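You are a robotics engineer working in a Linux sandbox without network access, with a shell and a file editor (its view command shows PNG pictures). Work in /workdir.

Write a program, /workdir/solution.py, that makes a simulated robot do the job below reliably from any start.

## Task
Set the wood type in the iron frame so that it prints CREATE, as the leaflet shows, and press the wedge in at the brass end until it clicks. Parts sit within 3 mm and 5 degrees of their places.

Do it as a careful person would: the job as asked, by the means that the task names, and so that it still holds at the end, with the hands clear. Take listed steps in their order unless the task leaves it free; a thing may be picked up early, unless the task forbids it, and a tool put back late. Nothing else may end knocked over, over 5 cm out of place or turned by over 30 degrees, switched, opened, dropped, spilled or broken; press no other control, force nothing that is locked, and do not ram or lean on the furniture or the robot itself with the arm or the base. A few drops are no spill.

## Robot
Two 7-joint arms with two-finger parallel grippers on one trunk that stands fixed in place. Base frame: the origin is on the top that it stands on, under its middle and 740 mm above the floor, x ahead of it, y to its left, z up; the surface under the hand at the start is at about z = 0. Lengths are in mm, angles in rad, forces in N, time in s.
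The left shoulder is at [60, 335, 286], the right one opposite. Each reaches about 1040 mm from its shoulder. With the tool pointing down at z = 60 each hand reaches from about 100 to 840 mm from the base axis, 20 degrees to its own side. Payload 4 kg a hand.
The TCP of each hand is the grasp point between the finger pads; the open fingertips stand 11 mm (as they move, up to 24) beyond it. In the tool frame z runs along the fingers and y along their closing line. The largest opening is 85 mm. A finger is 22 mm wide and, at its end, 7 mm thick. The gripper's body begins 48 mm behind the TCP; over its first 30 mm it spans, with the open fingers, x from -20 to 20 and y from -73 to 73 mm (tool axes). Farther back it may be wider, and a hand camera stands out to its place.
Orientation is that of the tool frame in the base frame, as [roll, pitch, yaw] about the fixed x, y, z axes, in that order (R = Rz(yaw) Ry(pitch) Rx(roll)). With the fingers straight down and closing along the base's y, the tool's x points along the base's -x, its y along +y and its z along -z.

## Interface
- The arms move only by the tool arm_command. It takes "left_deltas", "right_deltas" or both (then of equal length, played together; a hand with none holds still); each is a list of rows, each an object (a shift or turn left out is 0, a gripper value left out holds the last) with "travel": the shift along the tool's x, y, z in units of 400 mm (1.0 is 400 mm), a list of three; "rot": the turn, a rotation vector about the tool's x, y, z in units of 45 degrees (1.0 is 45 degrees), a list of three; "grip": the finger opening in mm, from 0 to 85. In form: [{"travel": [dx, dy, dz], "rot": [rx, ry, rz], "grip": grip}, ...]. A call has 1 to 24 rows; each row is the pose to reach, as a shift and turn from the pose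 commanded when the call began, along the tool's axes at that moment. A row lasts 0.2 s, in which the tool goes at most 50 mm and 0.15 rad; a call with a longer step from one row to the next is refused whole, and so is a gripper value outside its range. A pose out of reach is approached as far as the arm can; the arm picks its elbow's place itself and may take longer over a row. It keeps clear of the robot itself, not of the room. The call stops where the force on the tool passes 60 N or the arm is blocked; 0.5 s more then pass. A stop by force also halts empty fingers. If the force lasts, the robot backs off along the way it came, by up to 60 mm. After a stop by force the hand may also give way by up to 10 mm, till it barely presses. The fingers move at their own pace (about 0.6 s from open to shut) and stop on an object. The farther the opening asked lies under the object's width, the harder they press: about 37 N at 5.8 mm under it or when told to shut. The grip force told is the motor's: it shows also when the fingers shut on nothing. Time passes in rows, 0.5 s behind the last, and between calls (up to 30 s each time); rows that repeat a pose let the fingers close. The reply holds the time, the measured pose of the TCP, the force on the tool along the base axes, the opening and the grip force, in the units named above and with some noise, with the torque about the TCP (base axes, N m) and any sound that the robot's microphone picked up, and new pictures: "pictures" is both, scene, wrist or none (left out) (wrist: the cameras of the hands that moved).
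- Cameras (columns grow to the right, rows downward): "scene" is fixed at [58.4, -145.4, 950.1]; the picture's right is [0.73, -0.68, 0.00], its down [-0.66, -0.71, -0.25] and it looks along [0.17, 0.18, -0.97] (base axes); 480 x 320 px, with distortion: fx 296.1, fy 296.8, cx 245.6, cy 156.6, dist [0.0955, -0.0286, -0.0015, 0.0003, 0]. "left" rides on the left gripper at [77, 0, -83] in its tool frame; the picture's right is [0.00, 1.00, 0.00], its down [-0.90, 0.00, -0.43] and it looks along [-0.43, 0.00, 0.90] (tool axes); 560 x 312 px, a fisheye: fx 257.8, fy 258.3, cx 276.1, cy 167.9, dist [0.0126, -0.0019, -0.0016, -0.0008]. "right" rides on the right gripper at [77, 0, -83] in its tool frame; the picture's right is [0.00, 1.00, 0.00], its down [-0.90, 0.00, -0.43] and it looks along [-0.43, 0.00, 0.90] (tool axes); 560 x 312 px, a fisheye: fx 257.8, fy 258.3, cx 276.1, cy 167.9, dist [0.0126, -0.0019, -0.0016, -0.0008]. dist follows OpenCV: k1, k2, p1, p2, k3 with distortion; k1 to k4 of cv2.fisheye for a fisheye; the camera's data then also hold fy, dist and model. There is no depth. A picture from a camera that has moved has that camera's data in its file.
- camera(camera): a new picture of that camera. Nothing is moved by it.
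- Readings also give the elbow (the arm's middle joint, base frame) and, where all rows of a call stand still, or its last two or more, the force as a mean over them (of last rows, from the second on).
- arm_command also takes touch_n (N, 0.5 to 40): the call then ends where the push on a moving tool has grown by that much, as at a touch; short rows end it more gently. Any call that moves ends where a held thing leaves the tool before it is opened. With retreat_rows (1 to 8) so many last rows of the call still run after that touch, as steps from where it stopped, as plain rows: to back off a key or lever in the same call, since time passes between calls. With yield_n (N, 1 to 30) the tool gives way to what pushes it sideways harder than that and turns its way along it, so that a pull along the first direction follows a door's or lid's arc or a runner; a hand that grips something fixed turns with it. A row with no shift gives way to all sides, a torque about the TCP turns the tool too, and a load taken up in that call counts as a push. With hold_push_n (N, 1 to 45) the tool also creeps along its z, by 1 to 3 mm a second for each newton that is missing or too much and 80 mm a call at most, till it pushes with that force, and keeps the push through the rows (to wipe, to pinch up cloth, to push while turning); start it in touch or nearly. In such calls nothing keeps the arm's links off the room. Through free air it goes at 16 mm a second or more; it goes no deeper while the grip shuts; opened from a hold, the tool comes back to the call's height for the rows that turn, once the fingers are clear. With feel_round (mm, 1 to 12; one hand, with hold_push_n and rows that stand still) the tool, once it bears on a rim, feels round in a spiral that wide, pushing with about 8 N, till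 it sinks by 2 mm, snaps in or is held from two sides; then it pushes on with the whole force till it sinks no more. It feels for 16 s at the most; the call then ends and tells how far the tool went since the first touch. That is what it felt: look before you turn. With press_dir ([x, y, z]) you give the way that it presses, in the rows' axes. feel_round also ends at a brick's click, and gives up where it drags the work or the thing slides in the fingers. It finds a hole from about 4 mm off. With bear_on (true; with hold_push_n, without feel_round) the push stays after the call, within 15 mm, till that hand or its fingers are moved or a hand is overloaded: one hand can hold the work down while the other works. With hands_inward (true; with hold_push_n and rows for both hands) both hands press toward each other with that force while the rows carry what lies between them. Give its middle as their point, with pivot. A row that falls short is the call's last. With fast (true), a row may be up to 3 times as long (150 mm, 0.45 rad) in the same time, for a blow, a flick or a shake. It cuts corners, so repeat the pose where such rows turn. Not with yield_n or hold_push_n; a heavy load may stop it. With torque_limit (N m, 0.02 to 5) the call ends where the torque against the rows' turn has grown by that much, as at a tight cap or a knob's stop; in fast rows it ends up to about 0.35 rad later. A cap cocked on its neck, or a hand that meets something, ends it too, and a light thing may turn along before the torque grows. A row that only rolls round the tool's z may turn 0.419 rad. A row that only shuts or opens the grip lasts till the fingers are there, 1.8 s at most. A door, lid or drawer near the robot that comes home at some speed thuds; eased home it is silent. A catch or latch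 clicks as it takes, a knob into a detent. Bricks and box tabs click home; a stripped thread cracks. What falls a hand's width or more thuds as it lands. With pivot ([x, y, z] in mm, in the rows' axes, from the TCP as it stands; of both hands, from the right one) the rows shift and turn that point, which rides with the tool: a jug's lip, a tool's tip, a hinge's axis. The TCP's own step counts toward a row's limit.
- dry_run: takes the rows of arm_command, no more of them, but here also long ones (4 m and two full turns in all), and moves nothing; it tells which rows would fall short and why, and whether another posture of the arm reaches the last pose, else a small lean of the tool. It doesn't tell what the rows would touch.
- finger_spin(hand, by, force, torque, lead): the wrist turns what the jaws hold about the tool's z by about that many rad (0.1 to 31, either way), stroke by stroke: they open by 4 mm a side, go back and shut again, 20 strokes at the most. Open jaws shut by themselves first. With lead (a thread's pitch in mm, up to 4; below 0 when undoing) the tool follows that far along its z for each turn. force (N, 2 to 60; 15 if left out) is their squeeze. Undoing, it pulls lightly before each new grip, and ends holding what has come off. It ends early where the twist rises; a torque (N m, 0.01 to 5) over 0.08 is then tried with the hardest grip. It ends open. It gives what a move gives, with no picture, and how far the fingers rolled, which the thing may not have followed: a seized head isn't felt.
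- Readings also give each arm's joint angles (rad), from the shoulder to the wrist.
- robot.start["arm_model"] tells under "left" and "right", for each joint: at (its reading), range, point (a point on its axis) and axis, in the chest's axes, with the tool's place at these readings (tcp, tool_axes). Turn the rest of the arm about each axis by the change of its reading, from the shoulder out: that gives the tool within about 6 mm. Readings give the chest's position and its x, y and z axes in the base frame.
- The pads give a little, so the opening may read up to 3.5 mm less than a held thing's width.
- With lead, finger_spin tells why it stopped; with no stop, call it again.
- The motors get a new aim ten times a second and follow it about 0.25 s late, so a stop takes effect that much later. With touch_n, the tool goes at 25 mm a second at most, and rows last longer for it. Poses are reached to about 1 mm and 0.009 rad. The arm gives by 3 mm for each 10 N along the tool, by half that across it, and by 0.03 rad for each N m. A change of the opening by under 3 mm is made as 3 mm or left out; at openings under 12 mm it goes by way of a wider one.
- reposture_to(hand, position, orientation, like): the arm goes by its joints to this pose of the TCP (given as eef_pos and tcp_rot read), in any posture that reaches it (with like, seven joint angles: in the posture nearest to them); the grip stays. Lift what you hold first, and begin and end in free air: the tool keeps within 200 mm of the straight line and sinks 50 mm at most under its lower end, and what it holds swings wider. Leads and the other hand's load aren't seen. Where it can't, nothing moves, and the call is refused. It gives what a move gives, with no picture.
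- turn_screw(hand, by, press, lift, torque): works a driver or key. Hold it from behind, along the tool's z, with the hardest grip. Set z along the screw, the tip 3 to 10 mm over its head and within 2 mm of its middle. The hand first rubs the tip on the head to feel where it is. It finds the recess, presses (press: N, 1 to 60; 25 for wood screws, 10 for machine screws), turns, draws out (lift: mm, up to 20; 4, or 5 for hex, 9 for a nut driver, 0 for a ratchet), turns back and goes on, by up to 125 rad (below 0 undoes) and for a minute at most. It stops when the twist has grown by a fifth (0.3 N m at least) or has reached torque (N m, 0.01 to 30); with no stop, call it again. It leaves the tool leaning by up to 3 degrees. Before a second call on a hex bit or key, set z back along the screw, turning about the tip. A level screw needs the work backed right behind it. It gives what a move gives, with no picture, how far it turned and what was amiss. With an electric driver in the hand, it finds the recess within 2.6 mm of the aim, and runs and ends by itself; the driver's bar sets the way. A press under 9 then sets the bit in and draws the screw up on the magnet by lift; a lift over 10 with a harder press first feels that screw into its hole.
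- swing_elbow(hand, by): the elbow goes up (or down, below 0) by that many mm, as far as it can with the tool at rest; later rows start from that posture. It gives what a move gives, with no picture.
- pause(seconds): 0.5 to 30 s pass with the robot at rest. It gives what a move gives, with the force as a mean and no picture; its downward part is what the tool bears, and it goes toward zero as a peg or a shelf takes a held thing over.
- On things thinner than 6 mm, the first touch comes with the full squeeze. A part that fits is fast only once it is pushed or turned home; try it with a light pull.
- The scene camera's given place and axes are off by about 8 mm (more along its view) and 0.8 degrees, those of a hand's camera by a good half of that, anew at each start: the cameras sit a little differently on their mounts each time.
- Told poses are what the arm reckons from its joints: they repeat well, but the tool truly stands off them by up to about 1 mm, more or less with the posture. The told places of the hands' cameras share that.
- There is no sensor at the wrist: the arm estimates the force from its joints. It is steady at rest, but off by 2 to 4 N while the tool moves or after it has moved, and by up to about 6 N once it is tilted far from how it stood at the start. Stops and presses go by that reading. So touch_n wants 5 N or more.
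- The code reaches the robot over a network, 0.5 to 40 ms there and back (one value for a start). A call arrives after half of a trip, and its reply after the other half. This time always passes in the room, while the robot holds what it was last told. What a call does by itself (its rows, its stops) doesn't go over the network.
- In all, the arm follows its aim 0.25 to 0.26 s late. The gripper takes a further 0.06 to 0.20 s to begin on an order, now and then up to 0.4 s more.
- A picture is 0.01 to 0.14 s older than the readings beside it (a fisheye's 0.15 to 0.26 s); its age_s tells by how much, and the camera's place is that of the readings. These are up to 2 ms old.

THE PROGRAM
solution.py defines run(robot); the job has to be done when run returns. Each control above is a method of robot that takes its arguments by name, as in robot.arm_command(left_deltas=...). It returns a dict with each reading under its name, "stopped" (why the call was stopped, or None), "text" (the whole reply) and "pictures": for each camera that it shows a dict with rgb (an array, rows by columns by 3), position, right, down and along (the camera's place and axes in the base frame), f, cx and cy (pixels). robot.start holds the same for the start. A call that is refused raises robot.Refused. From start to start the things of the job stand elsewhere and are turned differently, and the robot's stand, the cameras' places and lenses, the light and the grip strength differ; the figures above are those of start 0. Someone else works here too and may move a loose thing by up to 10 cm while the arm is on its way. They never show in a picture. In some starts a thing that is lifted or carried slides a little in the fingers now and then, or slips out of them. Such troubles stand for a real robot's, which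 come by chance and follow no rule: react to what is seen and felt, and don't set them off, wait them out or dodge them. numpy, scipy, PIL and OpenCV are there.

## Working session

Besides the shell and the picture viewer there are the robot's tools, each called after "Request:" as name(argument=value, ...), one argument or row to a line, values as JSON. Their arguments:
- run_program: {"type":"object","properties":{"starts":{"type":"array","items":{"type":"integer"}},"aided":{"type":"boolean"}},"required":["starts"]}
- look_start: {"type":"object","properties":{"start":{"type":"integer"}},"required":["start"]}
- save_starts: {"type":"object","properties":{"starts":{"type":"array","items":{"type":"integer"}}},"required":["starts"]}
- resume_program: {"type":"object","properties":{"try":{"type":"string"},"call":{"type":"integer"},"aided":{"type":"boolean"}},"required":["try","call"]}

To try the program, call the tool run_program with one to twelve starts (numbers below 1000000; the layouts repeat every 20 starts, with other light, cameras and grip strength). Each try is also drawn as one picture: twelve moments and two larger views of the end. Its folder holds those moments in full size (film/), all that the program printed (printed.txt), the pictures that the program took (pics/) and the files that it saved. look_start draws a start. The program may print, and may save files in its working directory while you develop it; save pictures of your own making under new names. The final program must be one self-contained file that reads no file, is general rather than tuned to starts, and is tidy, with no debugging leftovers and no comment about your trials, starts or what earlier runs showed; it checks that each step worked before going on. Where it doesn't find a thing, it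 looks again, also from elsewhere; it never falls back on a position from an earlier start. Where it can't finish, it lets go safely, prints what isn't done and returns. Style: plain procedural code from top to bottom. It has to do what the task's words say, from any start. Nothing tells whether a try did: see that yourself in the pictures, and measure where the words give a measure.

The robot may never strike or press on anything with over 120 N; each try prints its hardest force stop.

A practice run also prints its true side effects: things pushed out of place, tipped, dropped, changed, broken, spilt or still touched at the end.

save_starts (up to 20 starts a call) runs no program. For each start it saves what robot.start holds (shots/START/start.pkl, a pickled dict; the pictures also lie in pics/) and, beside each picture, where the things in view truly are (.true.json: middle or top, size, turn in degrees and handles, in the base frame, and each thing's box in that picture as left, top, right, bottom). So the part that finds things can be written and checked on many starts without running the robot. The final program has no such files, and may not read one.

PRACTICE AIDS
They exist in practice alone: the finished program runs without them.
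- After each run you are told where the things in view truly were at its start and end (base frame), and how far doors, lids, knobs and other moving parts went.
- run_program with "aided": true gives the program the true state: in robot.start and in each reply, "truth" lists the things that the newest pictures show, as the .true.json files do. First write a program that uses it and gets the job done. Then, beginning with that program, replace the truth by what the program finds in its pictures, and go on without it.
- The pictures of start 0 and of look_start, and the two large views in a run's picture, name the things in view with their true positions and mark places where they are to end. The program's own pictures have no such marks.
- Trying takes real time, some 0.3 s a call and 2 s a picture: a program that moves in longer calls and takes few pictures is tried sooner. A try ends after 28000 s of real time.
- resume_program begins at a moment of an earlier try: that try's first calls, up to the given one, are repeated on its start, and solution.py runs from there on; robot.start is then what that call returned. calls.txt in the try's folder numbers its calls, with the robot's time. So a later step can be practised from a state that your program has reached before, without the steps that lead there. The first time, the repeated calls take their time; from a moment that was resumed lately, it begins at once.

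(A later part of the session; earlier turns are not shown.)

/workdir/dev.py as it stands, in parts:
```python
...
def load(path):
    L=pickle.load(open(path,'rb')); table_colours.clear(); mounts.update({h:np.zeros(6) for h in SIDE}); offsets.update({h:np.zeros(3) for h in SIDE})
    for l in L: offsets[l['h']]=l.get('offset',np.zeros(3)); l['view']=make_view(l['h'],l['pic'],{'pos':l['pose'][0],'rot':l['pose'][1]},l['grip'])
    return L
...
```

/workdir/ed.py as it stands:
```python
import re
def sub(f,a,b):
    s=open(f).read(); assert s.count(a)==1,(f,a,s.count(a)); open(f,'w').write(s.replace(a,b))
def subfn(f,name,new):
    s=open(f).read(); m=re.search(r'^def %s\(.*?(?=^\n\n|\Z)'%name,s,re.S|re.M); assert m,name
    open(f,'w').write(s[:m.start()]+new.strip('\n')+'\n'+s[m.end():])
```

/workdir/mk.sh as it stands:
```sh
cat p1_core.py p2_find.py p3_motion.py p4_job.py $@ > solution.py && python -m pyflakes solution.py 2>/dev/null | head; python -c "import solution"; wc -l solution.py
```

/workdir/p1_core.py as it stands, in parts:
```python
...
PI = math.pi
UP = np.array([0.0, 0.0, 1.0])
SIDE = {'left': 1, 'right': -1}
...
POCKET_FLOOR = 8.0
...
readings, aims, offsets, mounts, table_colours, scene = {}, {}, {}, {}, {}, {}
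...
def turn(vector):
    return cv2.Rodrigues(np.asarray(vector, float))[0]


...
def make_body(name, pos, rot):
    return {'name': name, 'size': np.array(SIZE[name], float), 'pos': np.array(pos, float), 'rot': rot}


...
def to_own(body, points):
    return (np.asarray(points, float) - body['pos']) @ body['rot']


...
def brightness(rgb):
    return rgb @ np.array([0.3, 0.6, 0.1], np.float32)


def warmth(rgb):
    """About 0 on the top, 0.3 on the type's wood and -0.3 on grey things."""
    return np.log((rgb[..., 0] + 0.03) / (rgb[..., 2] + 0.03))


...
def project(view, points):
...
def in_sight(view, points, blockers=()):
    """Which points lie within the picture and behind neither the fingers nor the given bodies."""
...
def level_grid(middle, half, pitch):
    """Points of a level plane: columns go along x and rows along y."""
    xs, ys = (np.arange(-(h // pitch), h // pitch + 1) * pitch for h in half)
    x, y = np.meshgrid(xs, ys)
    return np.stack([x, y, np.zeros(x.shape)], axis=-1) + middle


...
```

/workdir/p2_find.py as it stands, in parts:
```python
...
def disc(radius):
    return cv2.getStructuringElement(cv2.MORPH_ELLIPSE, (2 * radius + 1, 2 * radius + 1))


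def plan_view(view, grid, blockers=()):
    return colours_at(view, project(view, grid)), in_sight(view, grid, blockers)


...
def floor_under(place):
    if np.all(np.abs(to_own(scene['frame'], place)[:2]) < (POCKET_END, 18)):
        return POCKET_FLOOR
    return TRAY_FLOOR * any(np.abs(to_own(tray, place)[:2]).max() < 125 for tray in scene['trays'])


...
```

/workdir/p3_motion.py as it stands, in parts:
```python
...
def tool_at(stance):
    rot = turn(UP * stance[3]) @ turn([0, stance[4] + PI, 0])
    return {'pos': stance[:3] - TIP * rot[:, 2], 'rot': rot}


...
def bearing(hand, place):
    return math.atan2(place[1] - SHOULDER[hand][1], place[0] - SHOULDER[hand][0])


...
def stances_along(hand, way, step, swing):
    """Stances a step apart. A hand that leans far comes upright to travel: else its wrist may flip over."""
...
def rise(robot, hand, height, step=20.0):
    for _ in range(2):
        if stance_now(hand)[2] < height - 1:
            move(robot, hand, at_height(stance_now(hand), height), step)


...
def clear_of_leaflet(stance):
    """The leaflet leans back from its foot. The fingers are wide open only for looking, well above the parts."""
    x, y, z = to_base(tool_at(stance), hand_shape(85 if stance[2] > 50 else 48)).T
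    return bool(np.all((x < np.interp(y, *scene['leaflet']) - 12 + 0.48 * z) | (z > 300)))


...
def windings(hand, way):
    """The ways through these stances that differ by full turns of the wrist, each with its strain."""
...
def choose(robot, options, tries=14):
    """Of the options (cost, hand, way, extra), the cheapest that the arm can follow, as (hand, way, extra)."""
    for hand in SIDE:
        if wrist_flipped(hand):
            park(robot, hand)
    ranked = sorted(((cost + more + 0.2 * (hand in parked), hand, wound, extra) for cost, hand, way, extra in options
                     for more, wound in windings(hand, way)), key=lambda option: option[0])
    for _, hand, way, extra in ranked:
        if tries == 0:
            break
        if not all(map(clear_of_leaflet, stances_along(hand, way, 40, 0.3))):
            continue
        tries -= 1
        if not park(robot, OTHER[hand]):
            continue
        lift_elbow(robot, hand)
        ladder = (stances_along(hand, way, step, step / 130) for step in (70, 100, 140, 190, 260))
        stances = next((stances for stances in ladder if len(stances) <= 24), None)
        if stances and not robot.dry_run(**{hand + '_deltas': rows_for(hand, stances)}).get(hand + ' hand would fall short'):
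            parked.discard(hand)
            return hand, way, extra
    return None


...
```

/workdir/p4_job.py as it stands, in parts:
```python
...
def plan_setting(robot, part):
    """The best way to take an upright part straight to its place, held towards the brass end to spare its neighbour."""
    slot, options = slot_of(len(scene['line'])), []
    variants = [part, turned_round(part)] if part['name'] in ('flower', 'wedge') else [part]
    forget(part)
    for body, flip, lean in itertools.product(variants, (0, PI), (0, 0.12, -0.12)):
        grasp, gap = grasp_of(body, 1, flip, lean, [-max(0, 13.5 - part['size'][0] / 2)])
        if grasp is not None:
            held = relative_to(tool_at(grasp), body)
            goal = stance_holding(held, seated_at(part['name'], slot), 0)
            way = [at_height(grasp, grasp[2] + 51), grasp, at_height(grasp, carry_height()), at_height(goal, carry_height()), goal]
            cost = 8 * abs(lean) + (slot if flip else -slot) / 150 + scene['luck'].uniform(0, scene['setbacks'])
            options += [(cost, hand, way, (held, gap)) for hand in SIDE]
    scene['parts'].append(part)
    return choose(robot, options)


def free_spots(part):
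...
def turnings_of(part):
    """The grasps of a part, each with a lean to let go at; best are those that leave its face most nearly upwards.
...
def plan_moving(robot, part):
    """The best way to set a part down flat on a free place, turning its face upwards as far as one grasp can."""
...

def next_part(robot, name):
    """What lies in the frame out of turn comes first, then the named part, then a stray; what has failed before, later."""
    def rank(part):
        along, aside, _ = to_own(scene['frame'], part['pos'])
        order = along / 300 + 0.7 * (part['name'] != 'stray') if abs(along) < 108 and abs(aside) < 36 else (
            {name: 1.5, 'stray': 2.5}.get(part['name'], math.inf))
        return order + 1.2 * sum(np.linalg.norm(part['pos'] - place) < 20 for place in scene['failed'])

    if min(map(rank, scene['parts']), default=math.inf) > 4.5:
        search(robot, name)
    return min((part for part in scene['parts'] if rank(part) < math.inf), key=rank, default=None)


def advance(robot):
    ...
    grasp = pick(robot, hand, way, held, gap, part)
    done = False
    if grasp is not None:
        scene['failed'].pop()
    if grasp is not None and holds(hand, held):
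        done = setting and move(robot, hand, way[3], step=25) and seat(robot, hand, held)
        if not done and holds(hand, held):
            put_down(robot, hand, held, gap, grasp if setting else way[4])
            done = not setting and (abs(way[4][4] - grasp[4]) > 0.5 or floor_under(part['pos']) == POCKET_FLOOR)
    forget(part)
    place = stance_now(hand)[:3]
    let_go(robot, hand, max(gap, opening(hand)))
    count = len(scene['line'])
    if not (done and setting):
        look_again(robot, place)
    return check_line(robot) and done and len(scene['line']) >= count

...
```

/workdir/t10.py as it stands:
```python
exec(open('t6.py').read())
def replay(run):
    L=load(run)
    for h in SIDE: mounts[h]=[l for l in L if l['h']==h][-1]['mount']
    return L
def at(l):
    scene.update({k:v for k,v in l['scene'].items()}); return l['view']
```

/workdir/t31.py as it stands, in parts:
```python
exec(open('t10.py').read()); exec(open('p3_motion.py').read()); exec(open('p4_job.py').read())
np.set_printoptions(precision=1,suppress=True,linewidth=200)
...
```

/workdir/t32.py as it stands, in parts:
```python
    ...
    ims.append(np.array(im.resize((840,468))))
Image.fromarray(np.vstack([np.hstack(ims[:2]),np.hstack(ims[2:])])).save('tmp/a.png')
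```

Request:
resume_program(
  try="020_start11",
  call=863,
  aided=true,
)

```text
start 11: the program ran to its end; ended at 3486 s after 1535 calls; force stops 0; side effects: none; picture: runs/021_start11/film.png
truly, at the start (base frame, mm): iron type frame middle [237.0, 19.0, 9.0], turned 130.0 degrees; letter c block middle [244.0, -162.0, 17.0], turned -85.0 degrees; letter r block middle [304.0, 216.0, 17.0], turned -107.0 degrees; letter e block middle [232.0, 296.0, 17.0], turned -7.0 degrees; letter a block middle [225.0, 224.0, 17.0], turned -93.0 degrees; letter t block middle [322.0, -165.0, 17.0], turned 81.0 degrees; letter e block middle [245.0, -234.0, 17.0], turned -103.0 degrees; flower block middle [314.0, 287.0, 17.0], turned -82.0 degrees; red wedge middle [323.0, -237.0, 16.0], turned -83.0 degrees; word stamp leaflet middle [566.0, 6.0, 133.0], turned -89.0 degrees; letter tray middle [293.0, 288.0, 6.0], turned -97.0 degrees; wedge tray middle [304.0, -233.0, 6.0], turned -91.0 degrees; letter k block middle [247.0, 365.0, 17.0], turned -104.0 degrees; letter n block middle [243.0, -304.0, 17.0], turned -82.0 degrees
truly, at the end (base frame, mm): iron type frame middle [237.0, 19.0, 9.0], turned 130.0 degrees; letter c block middle [186.0, 78.0, 20.0], turned 130.0 degrees; letter r block middle [203.0, 59.0, 20.0], turned 130.0 degrees; letter e block middle [267.0, -16.0, 20.0], turned 130.0 degrees; letter a block middle [234.0, 22.0, 20.0], turned 130.0 degrees; letter t block middle [251.0, 3.0, 20.0], turned 130.0 degrees; letter e block middle [218.0, 41.0, 20.0], turned 130.0 degrees; flower block middle [431.0, 60.0, 10.0], turned 128.0 degrees; red wedge middle [323.0, -237.0, 16.0], turned -83.0 degrees; pink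 t-shirt middle [265.0, 557.0, 22.0], its own corners (two of the hem, then the upper outer ends) [[288.0, 506.0, 3.0], [259.0, 561.0, 2.0], [327.0, 589.0, 1.0], [150.0, 513.0, 2.0]], the middle of its top edge [230.0, 602.0, 2.0], 22% lying open; letter k block middle [247.0, 365.0, 17.0], turned -104.0 degrees
] 9.0
    swing park right True [-0.3  0.2 -0.   1.3  0.   1.6  1.6]
Not done: not set: flower, wedge.
pictures 214 cpu 206 widest elbow {'left': 370.9, 'right': 364.9}
.............................................................................................................................................................................................................................................................................................................................................................................................................................................................................................................................................................................................................................................................................................................................................................................................................................................................................................................................................................................................................................................................................................................................................................................................................................................................................................................................................................................................................................................................................................................................................................................................................................................................................................................................................................................................................................................................................................................................................................................................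.............................................................................................................................................................................................................................................................................................................................................................................................................................
```

```bash
cd /workdir; grep -v "swing\|fit " runs/021_start11/printed.txt | cut -c1-200 | head -60
```

```text
  locate_frame True
  calibrate frame(236.9 19.1 9.0 130° m0.92 s0.61)
  calibrate frame(236.7 17.8 9.0 130° m0.91 s0.61)
  line C+0 R+0 E-1 A-0 T-1 E-3
  find_parts K(247.0 365.2 16.5 -105° s0.88)
  find_parts N(241.7 -302.2 16.5 -80° s0.89) wedge(323.0 -237.1 16.5 0°)
STEP #104 flower pic 18 setbacks 0
  find_parts K(246.6 364.1 16.5 -105° s0.88)
  find_parts N(242.4 -303.2 16.5 -80° s0.87) wedge(323.8 -237.1 16.5 0°)
  find_parts K(246.3 365.2 16.5 -105° s0.92)
  find_parts K(246.8 364.9 16.5 -105° s0.86)
  find_parts N(242.5 -303.4 16.5 -80° s0.87) wedge(325.2 -236.7 16.5 0°)
  find_parts N(242.4 -302.9 16.5 -80° s0.87) wedge(322.2 -236.9 16.5 0°)
  find_parts K(246.4 365.5 16.5 -105° s0.90)
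  find_parts K(246.3 365.0 16.5 -105° s0.92)
  find_parts N(242.9 -303.5 16.5 -80° s0.89)
  find_parts K(246.3 365.0 16.5 -105° s0.91)
  find_parts N(243.4 -304.0 16.5 -80° s0.91) wedge(324.3 -236.1 16.5 0°)
  find_parts K(246.1 365.3 16.5 -105° s0.93)
  find_parts K(246.1 365.3 16.5 -105° s0.92)
    dry: l row 9 (row 9: joint 7 at its end (1 is at the shoulder); short by 24.0 mm and 2.234 rad; another posture of th
  find_parts N(243.6 -303.7 16.5 -80° s0.93) wedge(324.8 -235.2 16.5 0°)
  find_parts N(243.1 -303.7 16.5 -80° s0.89) wedge(322.1 -235.7 16.5 0°)
  find_parts K(246.6 366.3 16.5 -105° s0.84)
  find_parts N(243.1 -304.0 16.5 -80° s0.83)
  search None
  advance False
STEP #279 flower pic 42 setbacks 1
  find_parts K(246.7 365.2 16.5 -105° s0.89)
  find_parts N(242.3 -303.1 16.5 -80° s0.87) wedge(323.7 -237.1 16.5 0°)
  find_parts K(246.5 364.5 16.5 -105° s0.92)
  find_parts K(247.1 364.9 16.5 -105° s0.86)
  find_parts N(242.3 -303.0 16.5 -80° s0.89) wedge(325.2 -236.9 16.5 0°)
  find_parts N(242.6 -303.0 16.5 -80° s0.87) wedge(321.9 -236.9 16.5 0°)
  find_parts K(247.1 365.0 16.5 -105° s0.91)
  find_parts K(246.1 365.0 16.5 -105° s0.92)
  find_parts N(242.9 -303.1 16.5 -80° s0.89)
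  find_parts K(246.7 366.1 16.5 -105° s0.90)
  find_parts N(243.4 -303.9 16.5 -80° s0.91) wedge(324.3 -236.0 16.5 0°)
  find_parts K(246.5 365.1 16.5 -105° s0.92)
  find_parts K(245.9 365.8 16.5 -105° s0.92)
  find_parts N(242.6 -304.3 16.5 -80° s0.91) wedge(325.3 -235.1 16.5 0°)
  find_parts N(243.1 -304.1 16.5 -80° s0.88) wedge(322.2 -236.1 16.5 0°)
  find_parts K(246.2 366.0 16.5 -105° s0.85)
  find_parts N(242.8 -304.0 16.5 -80° s0.83)
  search None
  advance False
STEP #456 flower pic 66 setbacks 2
  find_parts K(246.7 365.4 16.5 -105° s0.89)
  find_parts N(242.2 -302.2 16.5 -80° s0.87) wedge(324.0 -237.2 16.5 0°)
  find_parts stray(424.9 56.5 10.5 0°)
  search None
  examine flower(431.1 59.9 10.5 130° up[-1.0, 0.0, 0.0] m0.84) face[-0.6  0.8  0. ]
     truth flower block [431.0, 60.0, 10.0] 128.0 tilt 90
  plan_moving None
  advance False
STEP #527 flower pic 75 setbacks 3
  examine flower(431.2 59.8 10.4 129° up[-1.0, 0.0, 0.0] m0.85) face[-0.6  0.8  0. ]
     truth flower block [431.0, 60.0, 10.0] 128.0 tilt 90
  plan_moving None
```

```bash
cd /workdir; cat > t33.py <<'E'
exec(open('t10.py').read()); exec(open('p3_motion.py').read()); exec(open('p4_job.py').read())
from PIL import Image
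np.set_printoptions(precision=1,suppress=True,linewidth=200)
L=replay('runs/021_start11/log.pkl'); at(L[74]); scene['luck']=np.random.default_rng(0); scene['setbacks']=0
ys,xs=scene['leaflet']; print([(int(y),int(x)) for y,x in zip(ys,xs)][100:220:8])
part=make_body('flower',[431.2,59.7,10.1],turn(UP*math.radians(130-90))@turn([0,0,PI/2])@turn([0,PI/2,0]))
scene['parts']=[p for p in scene['parts'] if np.linalg.norm(p['pos']-part['pos'])>20]+[part]
T=turnings_of(part)
for t in T[:12]: print(round(t[0],1),t[1],t[2],t[3],t[5])
def choose(robot,options,tries):
    print(len(options))
    for cost,hand,way,extra in options[:12]:
        st=way[0].copy(); st[:3]=(430,450*SIDE[hand],390); st[3]=bearing(hand,st)+SIDE[hand]*PI/2; st[4]=0
        aims[hand]=dict(tool_at(st),yaw=st[3])
        W=windings(hand,way); print(hand,way[1],way[4],len(W),[[s.round(1).tolist() for s in stances_along(hand,w,40,.3) if not clear_of_leaflet(s)][:2] for _,w in W])
plan_moving(None,part)
ims=[]
for i in list(range(18,42))+[68]:
    l=L[i]; v=at(l); P=np.array([431,60,10.])
    if in_sight(v,P[None]).all():
        x,y=project(v,P).astype(int); im=np.pad(l['pic']['rgb'],((30,30),(30,30),(0,0)))[y:y+60,x:x+60]
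        w=warmth(v['rgb'])[y-4:y+5,x-4:x+5]
        print(i,l['tag'],l['pose'][0],np.percentile(w,[10,50,90]).round(2).tolist()); ims.append(np.array(Image.fromarray(im).resize((180,180))))
ims+=[ims[0]*0]*(-len(ims)%6)
Image.fromarray(np.vstack([np.hstack(ims[i:i+6]) for i in range(0,len(ims),6)])).save('tmp/a.png')
E
python t33.py
```

```text
[(-200, 478), (-168, 474), (-136, 474), (-104, 474), (-72, 474), (-40, 442), (-8, 442), (24, 442), (56, 442), (88, 446), (120, 462), (152, 474), (184, 474), (216, 474), (248, 474)]
0
20 look_at/search/next_part [221.6  33.3 213.4] [0.33, 0.34, 0.36]
21 look_at/search/next_part [379.6  32.  212.5] [0.33, 0.35, 0.36]
22 look_at/search/next_part [216.4 292.7 214.6] [0.14, 0.37, 0.45]
24 look_at/search/next_part [ 217.1 -233.   214.4] [0.32, 0.35, 0.63]
30 look_at/search/next_part [297.8 293.8 213.3] [-0.01, 0.36, 0.42]
31 look_at/search/next_part [ 303.1 -240.1  213.8] [0.27, 0.32, 0.61]
32 look_at/search/next_part [220.2  47.2 214. ] [0.3, 0.35, 0.39]
33 look_at/search/next_part [379.3  48.4 214.2] [0.34, 0.36, 0.37]
35 look_at/search/next_part [380.2 308.5 213.5] [0.05, 0.34, 0.41]
36 look_at/search/next_part [ 225.  -245.9  213.5] [0.27, 0.36, 0.57]
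68 look_at/search/next_part [219.6  32.6 213.5] [0.32, 0.34, 0.37]
```

View /workdir/tmp/a.png

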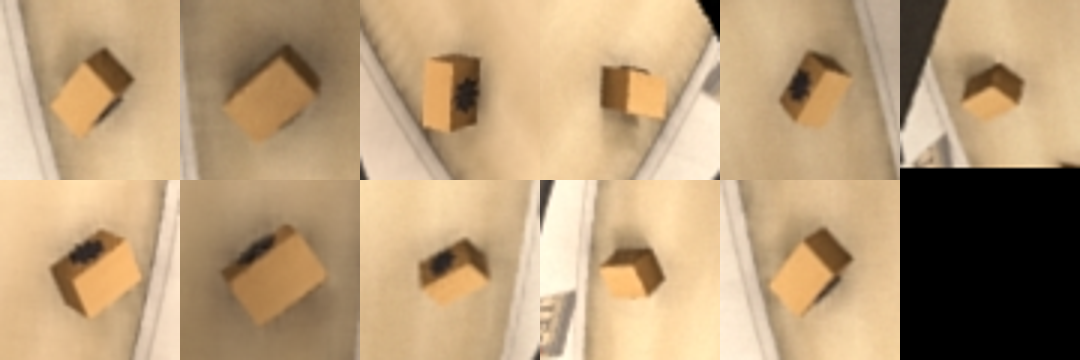

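```bash
cd /workdir; cat > t34.py <<'E'
import pickle,glob,numpy as np,math
for f in sorted(glob.glob('runs/01[1-9]_*/log.pkl')+glob.glob('runs/02*/log.pkl')):
    L=pickle.load(open(f,'rb'))
    if 'scene' not in L[-1]: continue
    t=[t for l in L for t in l['truth'] or [] if 'leaflet' in t['name']][0]
    ys,xs=L[-1]['scene']['leaflet']; cx,cy,_=t['centre']; a=math.radians(t['yaw']+90)
    true=cx-96.5-np.tan(a)*(ys-cy); m=np.abs(ys-cy)<210
    print(f[5:16],'err %.0f..%.0f'%((xs-true)[m].min(),(xs-true)[m].max()),'outside min',xs[np.abs(ys-cy)>290].min(),end=' | ')
E
python t34.py; cat > t35.py <<'E'
exec(open('t10.py').read())
from PIL import Image
L=replay('runs/021_start11/log.pkl'); at(L[30])
grid = level_grid([550, 0, 0], (200, 600), 4); ims=[]
for l in L[:2]:
    rgb,seen=plan_view(l['view'],grid); w=cv2.morphologyEx(np.uint8(seen & (warmth(rgb) < -0.15) & (brightness(rgb) > 0.75)), cv2.MORPH_OPEN, disc(1))
    a=np.clip(rgb*160,0,255).astype(np.uint8); b=a.copy(); b[w>0]=(0,255,0); ims+=[a,b]
Image.fromarray(np.hstack(ims)[::-1]).resize((808,602)).save('tmp/a.png')
E
python t35.py
```

```text
011_start0/ err -3..8 outside min 494.0 | 011_start5/ err 4..8 outside min 566.0 | 013_start5/ err 4..8 outside min 566.0 | 014_start0/ err -2..8 outside min 498.0 | 014_start12 err 6..6 outside min 538.0 | 014_start2/ err -1..8 outside min 546.0 | 014_start3/ err 4..9 outside min 550.0 | 014_start5/ err 4..8 outside min 566.0 | 014_start7/ err -1..6 outside min 582.0 | 015_start0/ err -3..4 outside min 498.0 | 015_start1/ err 2..9 outside min 370.0 | 015_start16 err 2..6 outside min 570.0 | 015_start2/ err 2..7 outside min 530.0 | 015_start4/ err 0..6 outside min 590.0 | 015_start6/ err 6..6 outside min 374.0 | 015_start7/ err 1..10 outside min 594.0 | 015_start8/ err 0..7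 outside min 590.0 | 016_start10 err 2..7 outside min 586.0 | 016_start3/ err 3..10 outside min 550.0 | 016_start5/ err 4..8 outside min 566.0 | 016_start9/ err 4..4 outside min 498.0 | 017_start10 err 2..7 outside min 586.0 | 017_start3/ err 3..8 outside min 550.0 | 017_start5/ err 4..8 outside min 562.0 | 017_start9/ err 4..8 outside min 494.0 | 018_start5/ err 4..8 outside min 566.0 | 019_start9/ err 4..4 outside min 494.0 | 020_start11 err 2..8 outside min 550.0 | 020_start12 err 6..6 outside min 538.0 | 020_start13 err -1..4 outside min 506.0 | 020_start15 err -1..7 outside min 534.0 | 020_start18 err 3..9 outside min 610.0 | 020_start19 err 3..6 outside min 542.0 | 021_start11 err -28..8 outside min 550.0 | 
```

View /workdir/tmp/a.png

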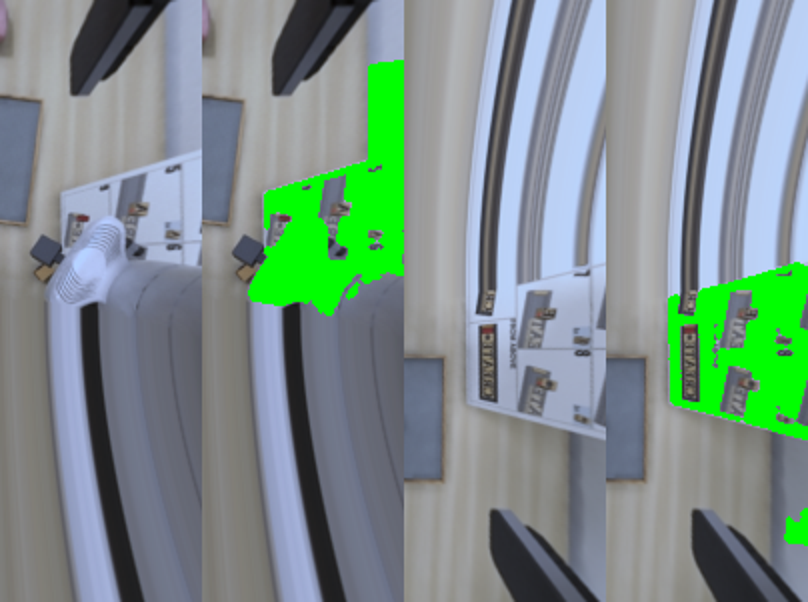

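```bash
cd /workdir; python - <<'E'
from ed import *
sub('p4_job.py','''    for hand in SIDE:
        rise(robot, hand, 330)
        for aside in''','''    for hand in SIDE:
        rise(robot, hand, 330)
    for hand in SIDE:
        for aside in''')
sub('p3_motion.py',"- 12 + 0.48 * z","- 13 + 0.48 * z")
E
sh mk.sh shim.py; sed -n '896,903p' runs/020_start11/calls.txt
```

```text
1364 solution.py
896 1323.8 s camera
897 1326.3 s arm_command
898 1327.0 s arm_command
899 1328.1 s swing_elbow
900 1329.8 s arm_command
901 1332.8 s reposture_to
902 1332.8 s dry_run
903 1334.7 s arm_command
```

Request:
resume_program(
  try="020_start11",
  call=901,
  aided=true,
)

```text
start 11: the program ran to its end; ended at 1711 s after 288 calls; force stops 0; side effects: none; picture: runs/022_start11/film.png
truly, at the start (base frame, mm): iron type frame middle [237.0, 19.0, 9.0], turned 130.0 degrees; letter c block middle [244.0, -162.0, 17.0], turned -85.0 degrees; letter r block middle [304.0, 216.0, 17.0], turned -107.0 degrees; letter e block middle [232.0, 296.0, 17.0], turned -7.0 degrees; letter a block middle [225.0, 224.0, 17.0], turned -93.0 degrees; letter t block middle [322.0, -165.0, 17.0], turned 81.0 degrees; letter e block middle [245.0, -234.0, 17.0], turned -103.0 degrees; flower block middle [314.0, 287.0, 17.0], turned -82.0 degrees; red wedge middle [323.0, -237.0, 16.0], turned -83.0 degrees; word stamp leaflet middle [566.0, 6.0, 133.0], turned -89.0 degrees; letter tray middle [293.0, 288.0, 6.0], turned -97.0 degrees; wedge tray middle [304.0, -233.0, 6.0], turned -91.0 degrees; letter k block middle [247.0, 365.0, 17.0], turned -104.0 degrees; letter n block middle [243.0, -304.0, 17.0], turned -82.0 degrees
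truly, at the end (base frame, mm): iron type frame middle [237.0, 19.0, 9.0], turned 130.0 degrees; letter c block middle [186.0, 78.0, 20.0], turned 130.0 degrees; letter r block middle [203.0, 59.0, 20.0], turned 130.0 degrees; letter e block middle [266.0, -15.0, 20.0], turned 130.0 degrees; letter a block middle [234.0, 22.0, 20.0], turned 130.0 degrees; letter t block middle [251.0, 3.0, 20.0], turned 130.0 degrees; letter e block middle [218.0, 41.0, 20.0], turned 130.0 degrees; flower block middle [279.0, -31.0, 20.0], turned 130.0 degrees; red wedge middle [291.0, -45.0, 19.0], turned -50.0 degrees; pink t-shirt middle [265.0, 557.0, 22.0], its own corners (two of the hem, then the upper outer ends) [[288.0, 506.0, 3.0], [259.0, 561.0, 2.0], [327.0, 589.0, 1.0], [150.0, 513.0, 2.0]], the middle of its top edge [230.0, 602.0, 2.0], 22% lying open; letter k block middle [247.0, 365.0, 17.0], turned -104.0 degrees

    swing park right True [-0.3  0.2  0.1  1.3 -0.   1.6  1.6]
CREATE is set and the wedge has clicked.
pictures 40 cpu 27 widest elbow {'left': 359.9, 'right': 363.0}
.................................................................................................................................................................................................................................................................................................................................................................................................................................................................................................................................................................................................................................................................................................................................................................................................................................................................................................................................................................................................................................................................................................................................................................................................................................................................................................................................................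.........................................................................................................................................................................................................................................................................................................................................................................................................................................................................................................................................................................................................................................................................................................................................................................................................................................................................................................................................................................................................................................................................
```

```bash
cd /workdir; python - <<'E'
from ed import *
sub('p4_job.py','''def next_part(robot, name):
    """What lies in the frame out of turn comes first, then the named part, then a stray; what has failed before, later."""
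    def rank(part):
        along, aside, _ = to_own(scene['frame'], part['pos'])
        order = along / 300 + 0.7 * (part['name'] != 'stray') if abs(along) < 108 and abs(aside) < 36 else (
            {name: 1.5, 'stray': 2.5}.get(part['name'], math.inf))
        return''','''def in_the_way(part):
    return bool(np.all(np.abs(to_own(scene['frame'], part['pos'])[:2]) < (108, 36)))


def next_part(robot, name):
    """What lies on the frame out of turn comes first, then the named part, then a stray; what has failed, later."""
    def rank(part):
        order = {name: 1.5, 'stray': 2.5}.get(part['name'], math.inf)
        if in_the_way(part):
            order = to_own(scene['frame'], part['pos'])[0] / 300 + 0.7 * (part['name'] != 'stray')
        return''')
sub('p4_job.py','''    scene['parts'].append(part)
    setting = upright''','''    scene['parts'].append(part)
    if upright and part['name'] != name and not in_the_way(part):
        return False
    setting = upright''')
sub('p4_job.py',"or floor_under(part['pos']) == POCKET_FLOOR)","or in_the_way(part))")
E
sh mk.sh shim.py drop.py
```

```text
1397 solution.py
```

Request:
run_program(
  starts=[14,17,0,1,2,4,6,7],
  aided=true,
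)

```text
start 14: the program ran to its end; ended at 976 s after 705 calls; force stops 0; side effects: none; picture: runs/023_start14/film.png
truly, at the start (base frame, mm): iron type frame middle [279.0, 19.0, 9.0], turned -49.0 degrees; letter c block middle [240.0, -162.0, 17.0], turned -82.0 degrees; letter r block middle [294.0, 223.0, 17.0], turned -104.0 degrees; letter e block middle [217.0, 299.0, 17.0], turned -4.0 degrees; letter a block middle [214.0, 227.0, 17.0], turned -90.0 degrees; letter t block middle [318.0, -161.0, 17.0], turned 84.0 degrees; letter e block middle [245.0, -234.0, 17.0], turned -100.0 degrees; flower block middle [299.0, 295.0, 17.0], turned -79.0 degrees; red wedge middle [323.0, -233.0, 16.0], turned -80.0 degrees; word stamp leaflet middle [555.0, 42.0, 133.0], turned -87.0 degrees; wedge tray middle [303.0, -230.0, 6.0], turned -88.0 degrees; letter tray middle [279.0, 294.0, 6.0], turned -94.0 degrees; letter n block middle [245.0, -304.0, 17.0], turned -79.0 degrees; letter k block middle [228.0, 368.0, 17.0], turned -101.0 degrees
truly, at the end (base frame, mm): iron type frame middle [279.0, 18.0, 9.0], turned -49.0 degrees; letter c block middle [330.0, -40.0, 20.0], turned -49.0 degrees; letter r block middle [314.0, -22.0, 20.0], turned -49.0 degrees; letter e block middle [249.0, 52.0, 20.0], turned -49.0 degrees; letter a block middle [282.0, 15.0, 20.0], turned -49.0 degrees; letter t block middle [265.0, 34.0, 20.0], turned -49.0 degrees; letter e block middle [298.0, -3.0, 20.0], turned -49.0 degrees; flower block middle [235.0, 67.0, 20.0], turned -49.0 degrees; red wedge middle [224.0, 81.0, 19.0], turned 131.0 degrees; pink t-shirt middle [265.0, 557.0, 22.0], its own corners (two of the hem, then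 the upper outer ends) [[288.0, 507.0, 3.0], [259.0, 561.0, 2.0], [327.0, 590.0, 1.0], [150.0, 513.0, 2.0]], the middle of its top edge [230.0, 602.0, 2.0], 22% lying open

    swing park right True [-0.3  0.2  0.   1.3 -0.   1.6  1.6]
CREATE is set and the wedge has clicked.
pictures 84 cpu 93 widest elbow {'left': 362.0, 'right': 362.0}
...........................................................................................................................................................................................................................................................................................................................................................................................................................................................................................................................................................................................................................................................................................................................................................................................................................................................................................................................................................................................................................................................................................................................................................................................................................................................................................................................................................................................................................................................................................................................................................................................................................................................................................................................................................................................................................................................................................................................................................................................................................................................................................................................................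...............................................................................................................................................................................................................................................................................

start 17: the program ran to its end; ended at 1062 s after 768 calls; force stops 0; side effects: none; picture: runs/023_start17/film.png
truly, at the start (base frame, mm): iron type frame middle [270.0, -3.0, 9.0], turned 28.0 degrees; letter c block middle [242.0, -188.0, 17.0], turned -82.0 degrees; letter r block middle [318.0, 148.0, 17.0], turned -99.0 degrees; letter e block middle [235.0, 216.0, 17.0], turned 1.0 degrees; letter a block middle [238.0, 144.0, 17.0], turned -85.0 degrees; letter t block middle [320.0, -188.0, 17.0], turned 84.0 degrees; letter e block middle [246.0, -260.0, 17.0], turned -100.0 degrees; flower block middle [317.0, 220.0, 17.0], turned -74.0 degrees; red wedge middle [324.0, -259.0, 16.0], turned -80.0 degrees; wedge tray middle [304.0, -256.0, 6.0], turned -88.0 degrees; word stamp leaflet middle [551.0, -1.0, 133.0], turned -91.0 degrees; letter n block middle [246.0, -330.0, 17.0], turned -79.0 degrees; letter tray middle [297.0, 217.0, 6.0], turned -89.0 degrees; letter k block middle [240.0, 287.0, 17.0], turned -96.0 degrees
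truly, at the end (base frame, mm): iron type frame middle [271.0, -3.0, 9.0], turned 28.0 degrees; letter c block middle [340.0, 34.0, 20.0], turned 28.0 degrees; letter r block middle [318.0, 22.0, 20.0], turned 28.0 degrees; letter e block middle [232.0, -24.0, 20.0], turned 28.0 degrees; letter a block middle [275.0, -1.0, 20.0], turned 28.0 degrees; letter t block middle [252.0, -13.0, 20.0], turned 28.0 degrees; letter e block middle [297.0, 11.0, 20.0], turned 28.0 degrees; flower block middle [213.0, -34.0, 20.0], turned -152.0 degrees; red wedge middle [198.0, -42.0, 19.0], turned -152.0 degrees; pink t-shirt middle [265.0, 557.0, 22.0], its own corners (two of the hem, then the upper outer ends) [[288.0, 506.0, 3.0], [259.0, 561.0, 2.0], [327.0, 589.0, 1.0], [150.0, 513.0, 2.0]], the middle of its top edge [230.0, 602.0, 2.0], 22% lying open
    swing park right True [-0.3  0.2  0.   1.3 -0.   1.6  1.6]
CREATE is set and the wedge has clicked.
pictures 96 cpu 119 widest elbow {'left': 359.1, 'right': 515.1}
.......................................................................................................................................................................................................................................................................................................................................................................................................................................................................................................................................................................................................................................................................................................................................................................................................................................................................................................................................................................................................................................................................................................................................................................................................................................................................................................................................................................................................................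...................................................................................................................................................................................................................................................................................................................................................................................................................................................................................................................................................................................................................................................................................................................................................................................................................................................................................................................................................................................................

start 0: the program ran to its end; ended at 1497 s after 1074 calls; force stops 0; side effects: none; picture: runs/023_start0/film.png
truly, at the start (base frame, mm): iron type frame middle [239.0, -23.0, 9.0], turned -20.0 degrees; letter c block middle [223.0, -156.0, 17.0], turned -87.0 degrees; letter r block middle [320.0, 230.0, 17.0], turned -96.0 degrees; letter e block middle [233.0, 295.0, 17.0], turned 4.0 degrees; letter a block middle [240.0, 223.0, 17.0], turned -82.0 degrees; letter t block middle [301.0, -163.0, 17.0], turned 79.0 degrees; letter e block middle [221.0, -228.0, 17.0], turned -105.0 degrees; flower block middle [315.0, 302.0, 17.0], turned -71.0 degrees; red wedge middle [299.0, -235.0, 16.0], turned -85.0 degrees; word stamp leaflet middle [549.0, -75.0, 133.0], turned -95.0 degrees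; wedge tray middle [279.0, -229.0, 6.0], turned -93.0 degrees; letter n block middle [215.0, -298.0, 17.0], turned -84.0 degrees; letter tray middle [295.0, 299.0, 6.0], turned -86.0 degrees; letter k block middle [234.0, 365.0, 17.0], turned -93.0 degrees
truly, at the end (base frame, mm): iron type frame middle [239.0, -24.0, 9.0], turned -20.0 degrees; letter c block middle [313.0, -50.0, 20.0], turned -20.0 degrees; letter r block middle [289.0, -42.0, 20.0], turned -20.0 degrees; letter e block middle [197.0, -9.0, 20.0], turned -20.0 degrees; letter a block middle [243.0, -25.0, 20.0], turned -20.0 degrees; letter t block middle [219.0, -16.0, 20.0], turned -20.0 degrees; letter e block middle [267.0, -34.0, 20.0], turned -20.0 degrees; flower block middle [178.0, -2.0, 20.0], turned 160.0 degrees; red wedge middle [161.0, 4.0, 19.0], turned 160.0 degrees; pink t-shirt middle [265.0, 557.0, 22.0], its own corners (two of the hem, then the upper outer ends) [[288.0, 507.0, 3.0], [259.0, 561.0, 2.0], [327.0, 590.0, 1.0], [150.0, 513.0, 2.0]], the middle of its top edge [230.0, 602.0, 2.0], 22% lying open
    swing park left True [-0.3  0.2  0.1  1.3 -0.   1.6  1.6]
CREATE is set and the wedge has clicked.
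pictures 129 cpu 139 widest elbow {'left': 407.2, 'right': 363.1}
..........................................................................................................................................................................................................................................................................................................................................................................................................................................................................................................................................................................................................................................................................................................................................................................................................................................................................................................................................................................................................................................................................................................................................................................................................................................................................................................................................................................................................................................................................................................................................................................................................................................................................................................................................................................................................................................................................................................................................................................................................................................................................................................................................................................................................................................................................................................................................................................................................................

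start 1: the program ran to its end; ended at 1502 s after 1065 calls; force stops 0; side effects: none; picture: runs/023_start1/film.png
truly, at the start (base frame, mm): iron type frame middle [305.0, 68.0, 9.0], turned -169.0 degrees; letter c block middle [265.0, -168.0, 17.0], turned -86.0 degrees; letter r block middle [356.0, 270.0, 17.0], turned -102.0 degrees; letter e block middle [276.0, 343.0, 17.0], turned -2.0 degrees; letter a block middle [276.0, 271.0, 17.0], turned -88.0 degrees; letter t block middle [343.0, -172.0, 17.0], turned 80.0 degrees; letter e block middle [265.0, -240.0, 17.0], turned -104.0 degrees; flower block middle [358.0, 342.0, 17.0], turned -77.0 degrees; red wedge middle [342.0, -244.0, 16.0], turned -84.0 degrees; word stamp leaflet middle [592.0, 105.0, 133.0], turned -87.0 degrees; letter tray middle [338.0, 341.0, 6.0], turned -92.0 degrees; wedge tray middle [323.0, -240.0, 6.0], turned -92.0 degrees; letter k block middle [284.0, 413.0, 17.0], turned -99.0 degrees; letter n block middle [260.0, -310.0, 17.0], turned -83.0 degrees
truly, at the end (base frame, mm): iron type frame middle [305.0, 68.0, 9.0], turned -169.0 degrees; letter c block middle [228.0, 53.0, 20.0], turned -169.0 degrees; letter r block middle [252.0, 58.0, 20.0], turned -169.0 degrees; letter e block middle [348.0, 77.0, 20.0], turned -169.0 degrees; letter a block middle [300.0, 67.0, 20.0], turned -169.0 degrees; letter t block middle [325.0, 72.0, 20.0], turned -169.0 degrees; letter e block middle [276.0, 63.0, 20.0], turned -169.0 degrees; flower block middle [369.0, 81.0, 20.0], turned -169.0 degrees; red wedge middle [386.0, 84.0, 19.0], turned 11.0 degrees; letter k block middle [284.0, 413.0, 17.0], turned -99.0 degrees; letter tray middle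 [338.0, 341.0, 6.0], turned -92.0 degrees; pink t-shirt middle [315.0, 607.0, 22.0], its own corners (two of the hem, then the upper outer ends) [[338.0, 556.0, 3.0], [309.0, 611.0, 2.0], [377.0, 639.0, 1.0], [200.0, 563.0, 2.0]], the middle of its top edge [280.0, 652.0, 2.0], 22% lying open
   swing park right True [-0.3  0.2  0.1  1.3 -0.   1.6  1.6]
CREATE is set and the wedge has clicked.
pictures 132 cpu 186 widest elbow {'left': 439.0, 'right': 368.2}
................................................................................................................................................................................................................................................................................................................................................................................................................................................................................................................................................................................................................................................................................................................................................................................................................................................................................................................................................................................................................................................................................................................................................................................................................................................................................................................................................................................................................................................................................................................................................................................................................................................................................................................................................................................................................................................................................................................................................................................................................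..........................................................................................................................................................................................................................................................................................................................................................................................................

start 2: the program ran to its end; ended at 1206 s after 872 calls; force stops 0; side effects: none; picture: runs/023_start2/film.png
truly, at the start (base frame, mm): iron type frame middle [228.0, 1.0, 9.0], turned 110.0 degrees; letter c block middle [215.0, -226.0, 17.0], turned -77.0 degrees; letter r block middle [293.0, 179.0, 17.0], turned -101.0 degrees; letter e block middle [212.0, 250.0, 17.0], turned -1.0 degrees; letter a block middle [213.0, 178.0, 17.0], turned -87.0 degrees; letter t block middle [293.0, -219.0, 17.0], turned 89.0 degrees; letter e block middle [225.0, -297.0, 17.0], turned -95.0 degrees; flower block middle [294.0, 251.0, 17.0], turned -76.0 degrees; red wedge middle [303.0, -290.0, 16.0], turned -75.0 degrees; word stamp leaflet middle [545.0, -11.0, 133.0], turned -89.0 degrees; letter tray middle [274.0, 249.0, 6.0], turned -91.0 degrees; wedge tray middle [283.0, -289.0, 6.0], turned -83.0 degrees; letter k block middle [219.0, 320.0, 17.0], turned -98.0 degrees; letter n block middle [231.0, -367.0, 17.0], turned -74.0 degrees
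truly, at the end (base frame, mm): iron type frame middle [228.0, 2.0, 9.0], turned 110.0 degrees; letter c block middle [200.0, 75.0, 20.0], turned 110.0 degrees; letter r block middle [209.0, 51.0, 20.0], turned 110.0 degrees; letter e block middle [243.0, -40.0, 20.0], turned 110.0 degrees; letter a block middle [226.0, 6.0, 20.0], turned 110.0 degrees; letter t block middle [235.0, -18.0, 20.0], turned 110.0 degrees; letter e block middle [218.0, 29.0, 20.0], turned 110.0 degrees; flower block middle [250.0, -60.0, 20.0], turned -70.0 degrees; red wedge middle [256.0, -77.0, 19.0], turned -70.0 degrees; pink t-shirt middle [265.0, 557.0, 22.0], its own corners (two of the hem, then the upper outer ends) [[288.0, 507.0, 3.0], [259.0, 561.0, 2.0], [327.0, 590.0, 1.0], [150.0, 513.0, 2.0]], the middle of its top edge [230.0, 602.0, 2.0], 22% lying open
   swing park right True [-0.3  0.2  0.1  1.3 -0.   1.6  1.6]
CREATE is set and the wedge has clicked.
pictures 105 cpu 106 widest elbow {'left': 362.1, 'right': 393.0}
....................................................................................................................................................................................................................................................................................................................................................................................................................................................................................................................................................................................................................................................................................................................................................................................................................................................................................................................................................................................................................................................................................................................................................................................................................................................................................................................................................................................................................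......................................................................................................................................................................................................................................................................................................................................................................................................................................................................................................................................................................................................................................................................................................................................................................................................................................................................................................................................................................................................

start 4: the program ran to its end; ended at 1064 s after 787 calls; force stops 0; side effects: none; picture: runs/023_start4/film.png
truly, at the start (base frame, mm): iron type frame middle [278.0, 43.0, 9.0], turned -142.0 degrees; letter c block middle [272.0, -120.0, 17.0], turned -88.0 degrees; letter r block middle [364.0, 211.0, 17.0], turned -95.0 degrees; letter e block middle [276.0, 274.0, 17.0], turned 5.0 degrees; letter a block middle [284.0, 203.0, 17.0], turned -81.0 degrees; letter t block middle [350.0, -128.0, 17.0], turned 78.0 degrees; letter e block middle [268.0, -192.0, 17.0], turned -106.0 degrees; flower block middle [358.0, 283.0, 17.0], turned -70.0 degrees; red wedge middle [346.0, -200.0, 16.0], turned -86.0 degrees; word stamp leaflet middle [605.0, -34.0, 133.0], turned -92.0 degrees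; wedge tray middle [326.0, -194.0, 6.0], turned -94.0 degrees; letter n block middle [261.0, -261.0, 17.0], turned -85.0 degrees; letter tray middle [338.0, 279.0, 6.0], turned -85.0 degrees; letter k block middle [277.0, 345.0, 17.0], turned -92.0 degrees
truly, at the end (base frame, mm): iron type frame middle [278.0, 42.0, 9.0], turned -142.0 degrees; letter c block middle [217.0, -6.0, 20.0], turned -142.0 degrees; letter r block middle [236.0, 10.0, 20.0], turned -142.0 degrees; letter e block middle [314.0, 69.0, 20.0], turned -142.0 degrees; letter a block middle [275.0, 40.0, 20.0], turned -142.0 degrees; letter t block middle [295.0, 55.0, 20.0], turned -142.0 degrees; letter e block middle [255.0, 24.0, 20.0], turned -142.0 degrees; flower block middle [330.0, 82.0, 20.0], turned -142.0 degrees; red wedge middle [344.0, 93.0, 19.0], turned 38.0 degrees; pink t-shirt middle [315.0, 607.0, 22.0], its own corners (two of the hem, then the upper outer ends) [[338.0, 556.0, 3.0], [309.0, 611.0, 2.0], [377.0, 639.0, 1.0], [200.0, 563.0, 2.0]], the middle of its top edge [280.0, 652.0, 2.0], 22% lying open; letter k block middle [277.0, 345.0, 17.0], turned -92.0 degrees
    swing park right True [-0.3  0.2  0.   1.3 -0.   1.6  1.6]
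CREATE is set and the wedge has clicked.
pictures 100 cpu 81 widest elbow {'left': 450.1, 'right': 386.0}
......................................................................................................................................................................................................................................................................................................................................................................................................................................................................................................................................................................................................................................................................................................................................................................................................................................................................................................................................................................................................................................................................................................................................................................................................................................................................................................................................................................................................................................................................................................................................................................................................................................................................................................................................................................................................................................................................................................................................................................................................................................................................................................................................................................................................................................................................................................................................................................................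....................................

start 6: the program ran to its end; ended at 1324 s after 870 calls; force stops 0; side effects: none; picture: runs/023_start6/film.png
truly, at the start (base frame, mm): iron type frame middle [292.0, 65.0, 9.0], turned 88.0 degrees; letter c block middle [268.0, -176.0, 17.0], turned -82.0 degrees; letter r block middle [360.0, 275.0, 17.0], turned -95.0 degrees; letter e block middle [273.0, 337.0, 17.0], turned 5.0 degrees; letter a block middle [281.0, 266.0, 17.0], turned -81.0 degrees; letter t block middle [346.0, -176.0, 17.0], turned 84.0 degrees; letter e block middle [272.0, -248.0, 17.0], turned -100.0 degrees; flower block middle [354.0, 346.0, 17.0], turned -70.0 degrees; red wedge middle [350.0, -248.0, 16.0], turned -80.0 degrees; word stamp leaflet middle [584.0, 39.0, 133.0], turned -90.0 degrees; letter tray middle [334.0, 343.0, 6.0], turned -85.0 degrees; wedge tray middle [330.0, -244.0, 6.0], turned -88.0 degrees; letter k block middle [272.0, 407.0, 17.0], turned -92.0 degrees; letter n block middle [272.0, -318.0, 17.0], turned -79.0 degrees; pink t-shirt middle [315.0, 607.0, 22.0], its own corners (two of the hem, then the upper outer ends) [[338.0, 557.0, 3.0], [309.0, 611.0, 2.0], [377.0, 640.0, 1.0], [200.0, 563.0, 2.0]], the middle of its top edge [280.0, 652.0, 2.0], 22% lying open
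truly, at the end (base frame, mm): iron type frame middle [293.0, 65.0, 9.0], turned 88.0 degrees; letter c block middle [295.0, 144.0, 20.0], turned 88.0 degrees; letter r block middle [294.0, 119.0, 20.0], turned 88.0 degrees; letter e block middle [292.0, 21.0, 20.0], turned 88.0 degrees; letter a block middle [293.0, 70.0, 20.0], turned 88.0 degrees; letter t block middle [292.0, 44.0, 20.0], turned 88.0 degrees; letter e block middle [293.0, 95.0, 20.0], turned 88.0 degrees; flower block middle [290.0, 0.0, 20.0], turned -92.0 degrees; red wedge middle [290.0, -18.0, 19.0], turned -91.0 degrees; letter k block middle [272.0, 407.0, 17.0], turned -92.0 degrees; letter tray middle [334.0, 343.0, 6.0], turned -85.0 degrees; pink t-shirt middle [315.0, 607.0, 22.0], its own corners (two of the hem, then the upper outer ends) [[338.0, 557.0, 3.0], [309.0, 611.0, 2.0], [377.0, 640.0, 1.0], [200.0, 563.0, 2.0]], the middle of its top edge [280.0, 652.0, 2.0], 22% lying open; letter n block middle [271.0, -323.0, 17.0], turned -88.0 degrees
   swing park right True [-0.3  0.2  0.   1.3 -0.   1.6  1.6]
CREATE is set and the wedge has clicked.
pictures 104 cpu 137 widest elbow {'left': 469.1, 'right': 463.1}
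..........................................................................................................................................................................................................................................................................................................................................................................................................................................................................................................................................................................................................................................................................................................................................................................................................................................................................................................................................................................................................................................................................................................................................................................................................................................................................................................................................................................................................................................................................................................................................................................................................................................................................................................................................................................................................................................................................................................................................................................................................................................................................................................................................................................................................................................................................................................................................................................................................................

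start 7: the program ran to its end; ended at 1257 s after 922 calls; force stops 0; side effects: none; picture: runs/023_start7/film.png
truly, at the start (base frame, mm): iron type frame middle [372.0, 108.0, 9.0], turned -20.0 degrees; letter c block middle [295.0, -143.0, 17.0], turned -87.0 degrees; letter r block middle [362.0, 258.0, 17.0], turned -92.0 degrees; letter e block middle [271.0, 317.0, 17.0], turned 8.0 degrees; letter a block middle [283.0, 246.0, 17.0], turned -78.0 degrees; letter t block middle [373.0, -148.0, 17.0], turned 79.0 degrees; letter e block middle [294.0, -215.0, 17.0], turned -105.0 degrees; flower block middle [352.0, 330.0, 17.0], turned -67.0 degrees; red wedge middle [372.0, -220.0, 16.0], turned -85.0 degrees; word stamp leaflet middle [612.0, 17.0, 133.0], turned -89.0 degrees; wedge tray middle [352.0, -215.0, 6.0], turned -93.0 degrees; letter tray middle [333.0, 325.0, 6.0], turned -82.0 degrees; letter n block middle [289.0, -285.0, 17.0], turned -84.0 degrees; letter k block middle [268.0, 387.0, 17.0], turned -89.0 degrees; pink t-shirt middle [315.0, 607.0, 22.0], its own corners (two of the hem, then the upper outer ends) [[338.0, 556.0, 3.0], [309.0, 611.0, 2.0], [377.0, 639.0, 1.0], [200.0, 563.0, 2.0]], the middle of its top edge [280.0, 652.0, 2.0], 22% lying open
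truly, at the end (base frame, mm): iron type frame middle [373.0, 109.0, 9.0], turned -20.0 degrees; letter c block middle [446.0, 82.0, 20.0], turned -20.0 degrees; letter r block middle [423.0, 91.0, 20.0], turned -20.0 degrees; letter e block middle [331.0, 124.0, 20.0], turned -20.0 degrees; letter a block middle [377.0, 107.0, 20.0], turned -20.0 degrees; letter t block middle [353.0, 116.0, 20.0], turned -20.0 degrees; letter e block middle [400.0, 99.0, 20.0], turned -20.0 degrees; flower block middle [311.0, 132.0, 20.0], turned -20.0 degrees; red wedge middle [295.0, 138.0, 19.0], turned 160.0 degrees; letter k block middle [268.0, 387.0, 17.0], turned -89.0 degrees; pink t-shirt middle [315.0, 607.0, 22.0], its own corners (two of the hem, then the upper outer ends) [[338.0, 556.0, 3.0], [309.0, 611.0, 2.0], [377.0, 639.0, 1.0], [200.0, 563.0, 2.0]], the middle of its top edge [280.0, 652.0, 2.0], 22% lying open; letter tray middle [333.0, 325.0, 6.0], turned -82.0 degrees
   swing park right True [-0.3  0.2  0.   1.3 -0.   1.6  1.6]
CREATE is set and the wedge has clicked.
pictures 117 cpu 130 widest elbow {'left': 385.0, 'right': 362.1}
................................................................................................................................................................................................................................................................................................................................................................................................................................................................................................................................................................................................................................................................................................................................................................................................................................................................................................................................................................................................................................................................................................................................................................................................................................................................................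..........................................................................................................................................................................................................................................................................................................................................................................................................................................................................................................................................................................................................................................................................................................................................................................................................................................................................................................................................................................................................................................................................................................................................
```

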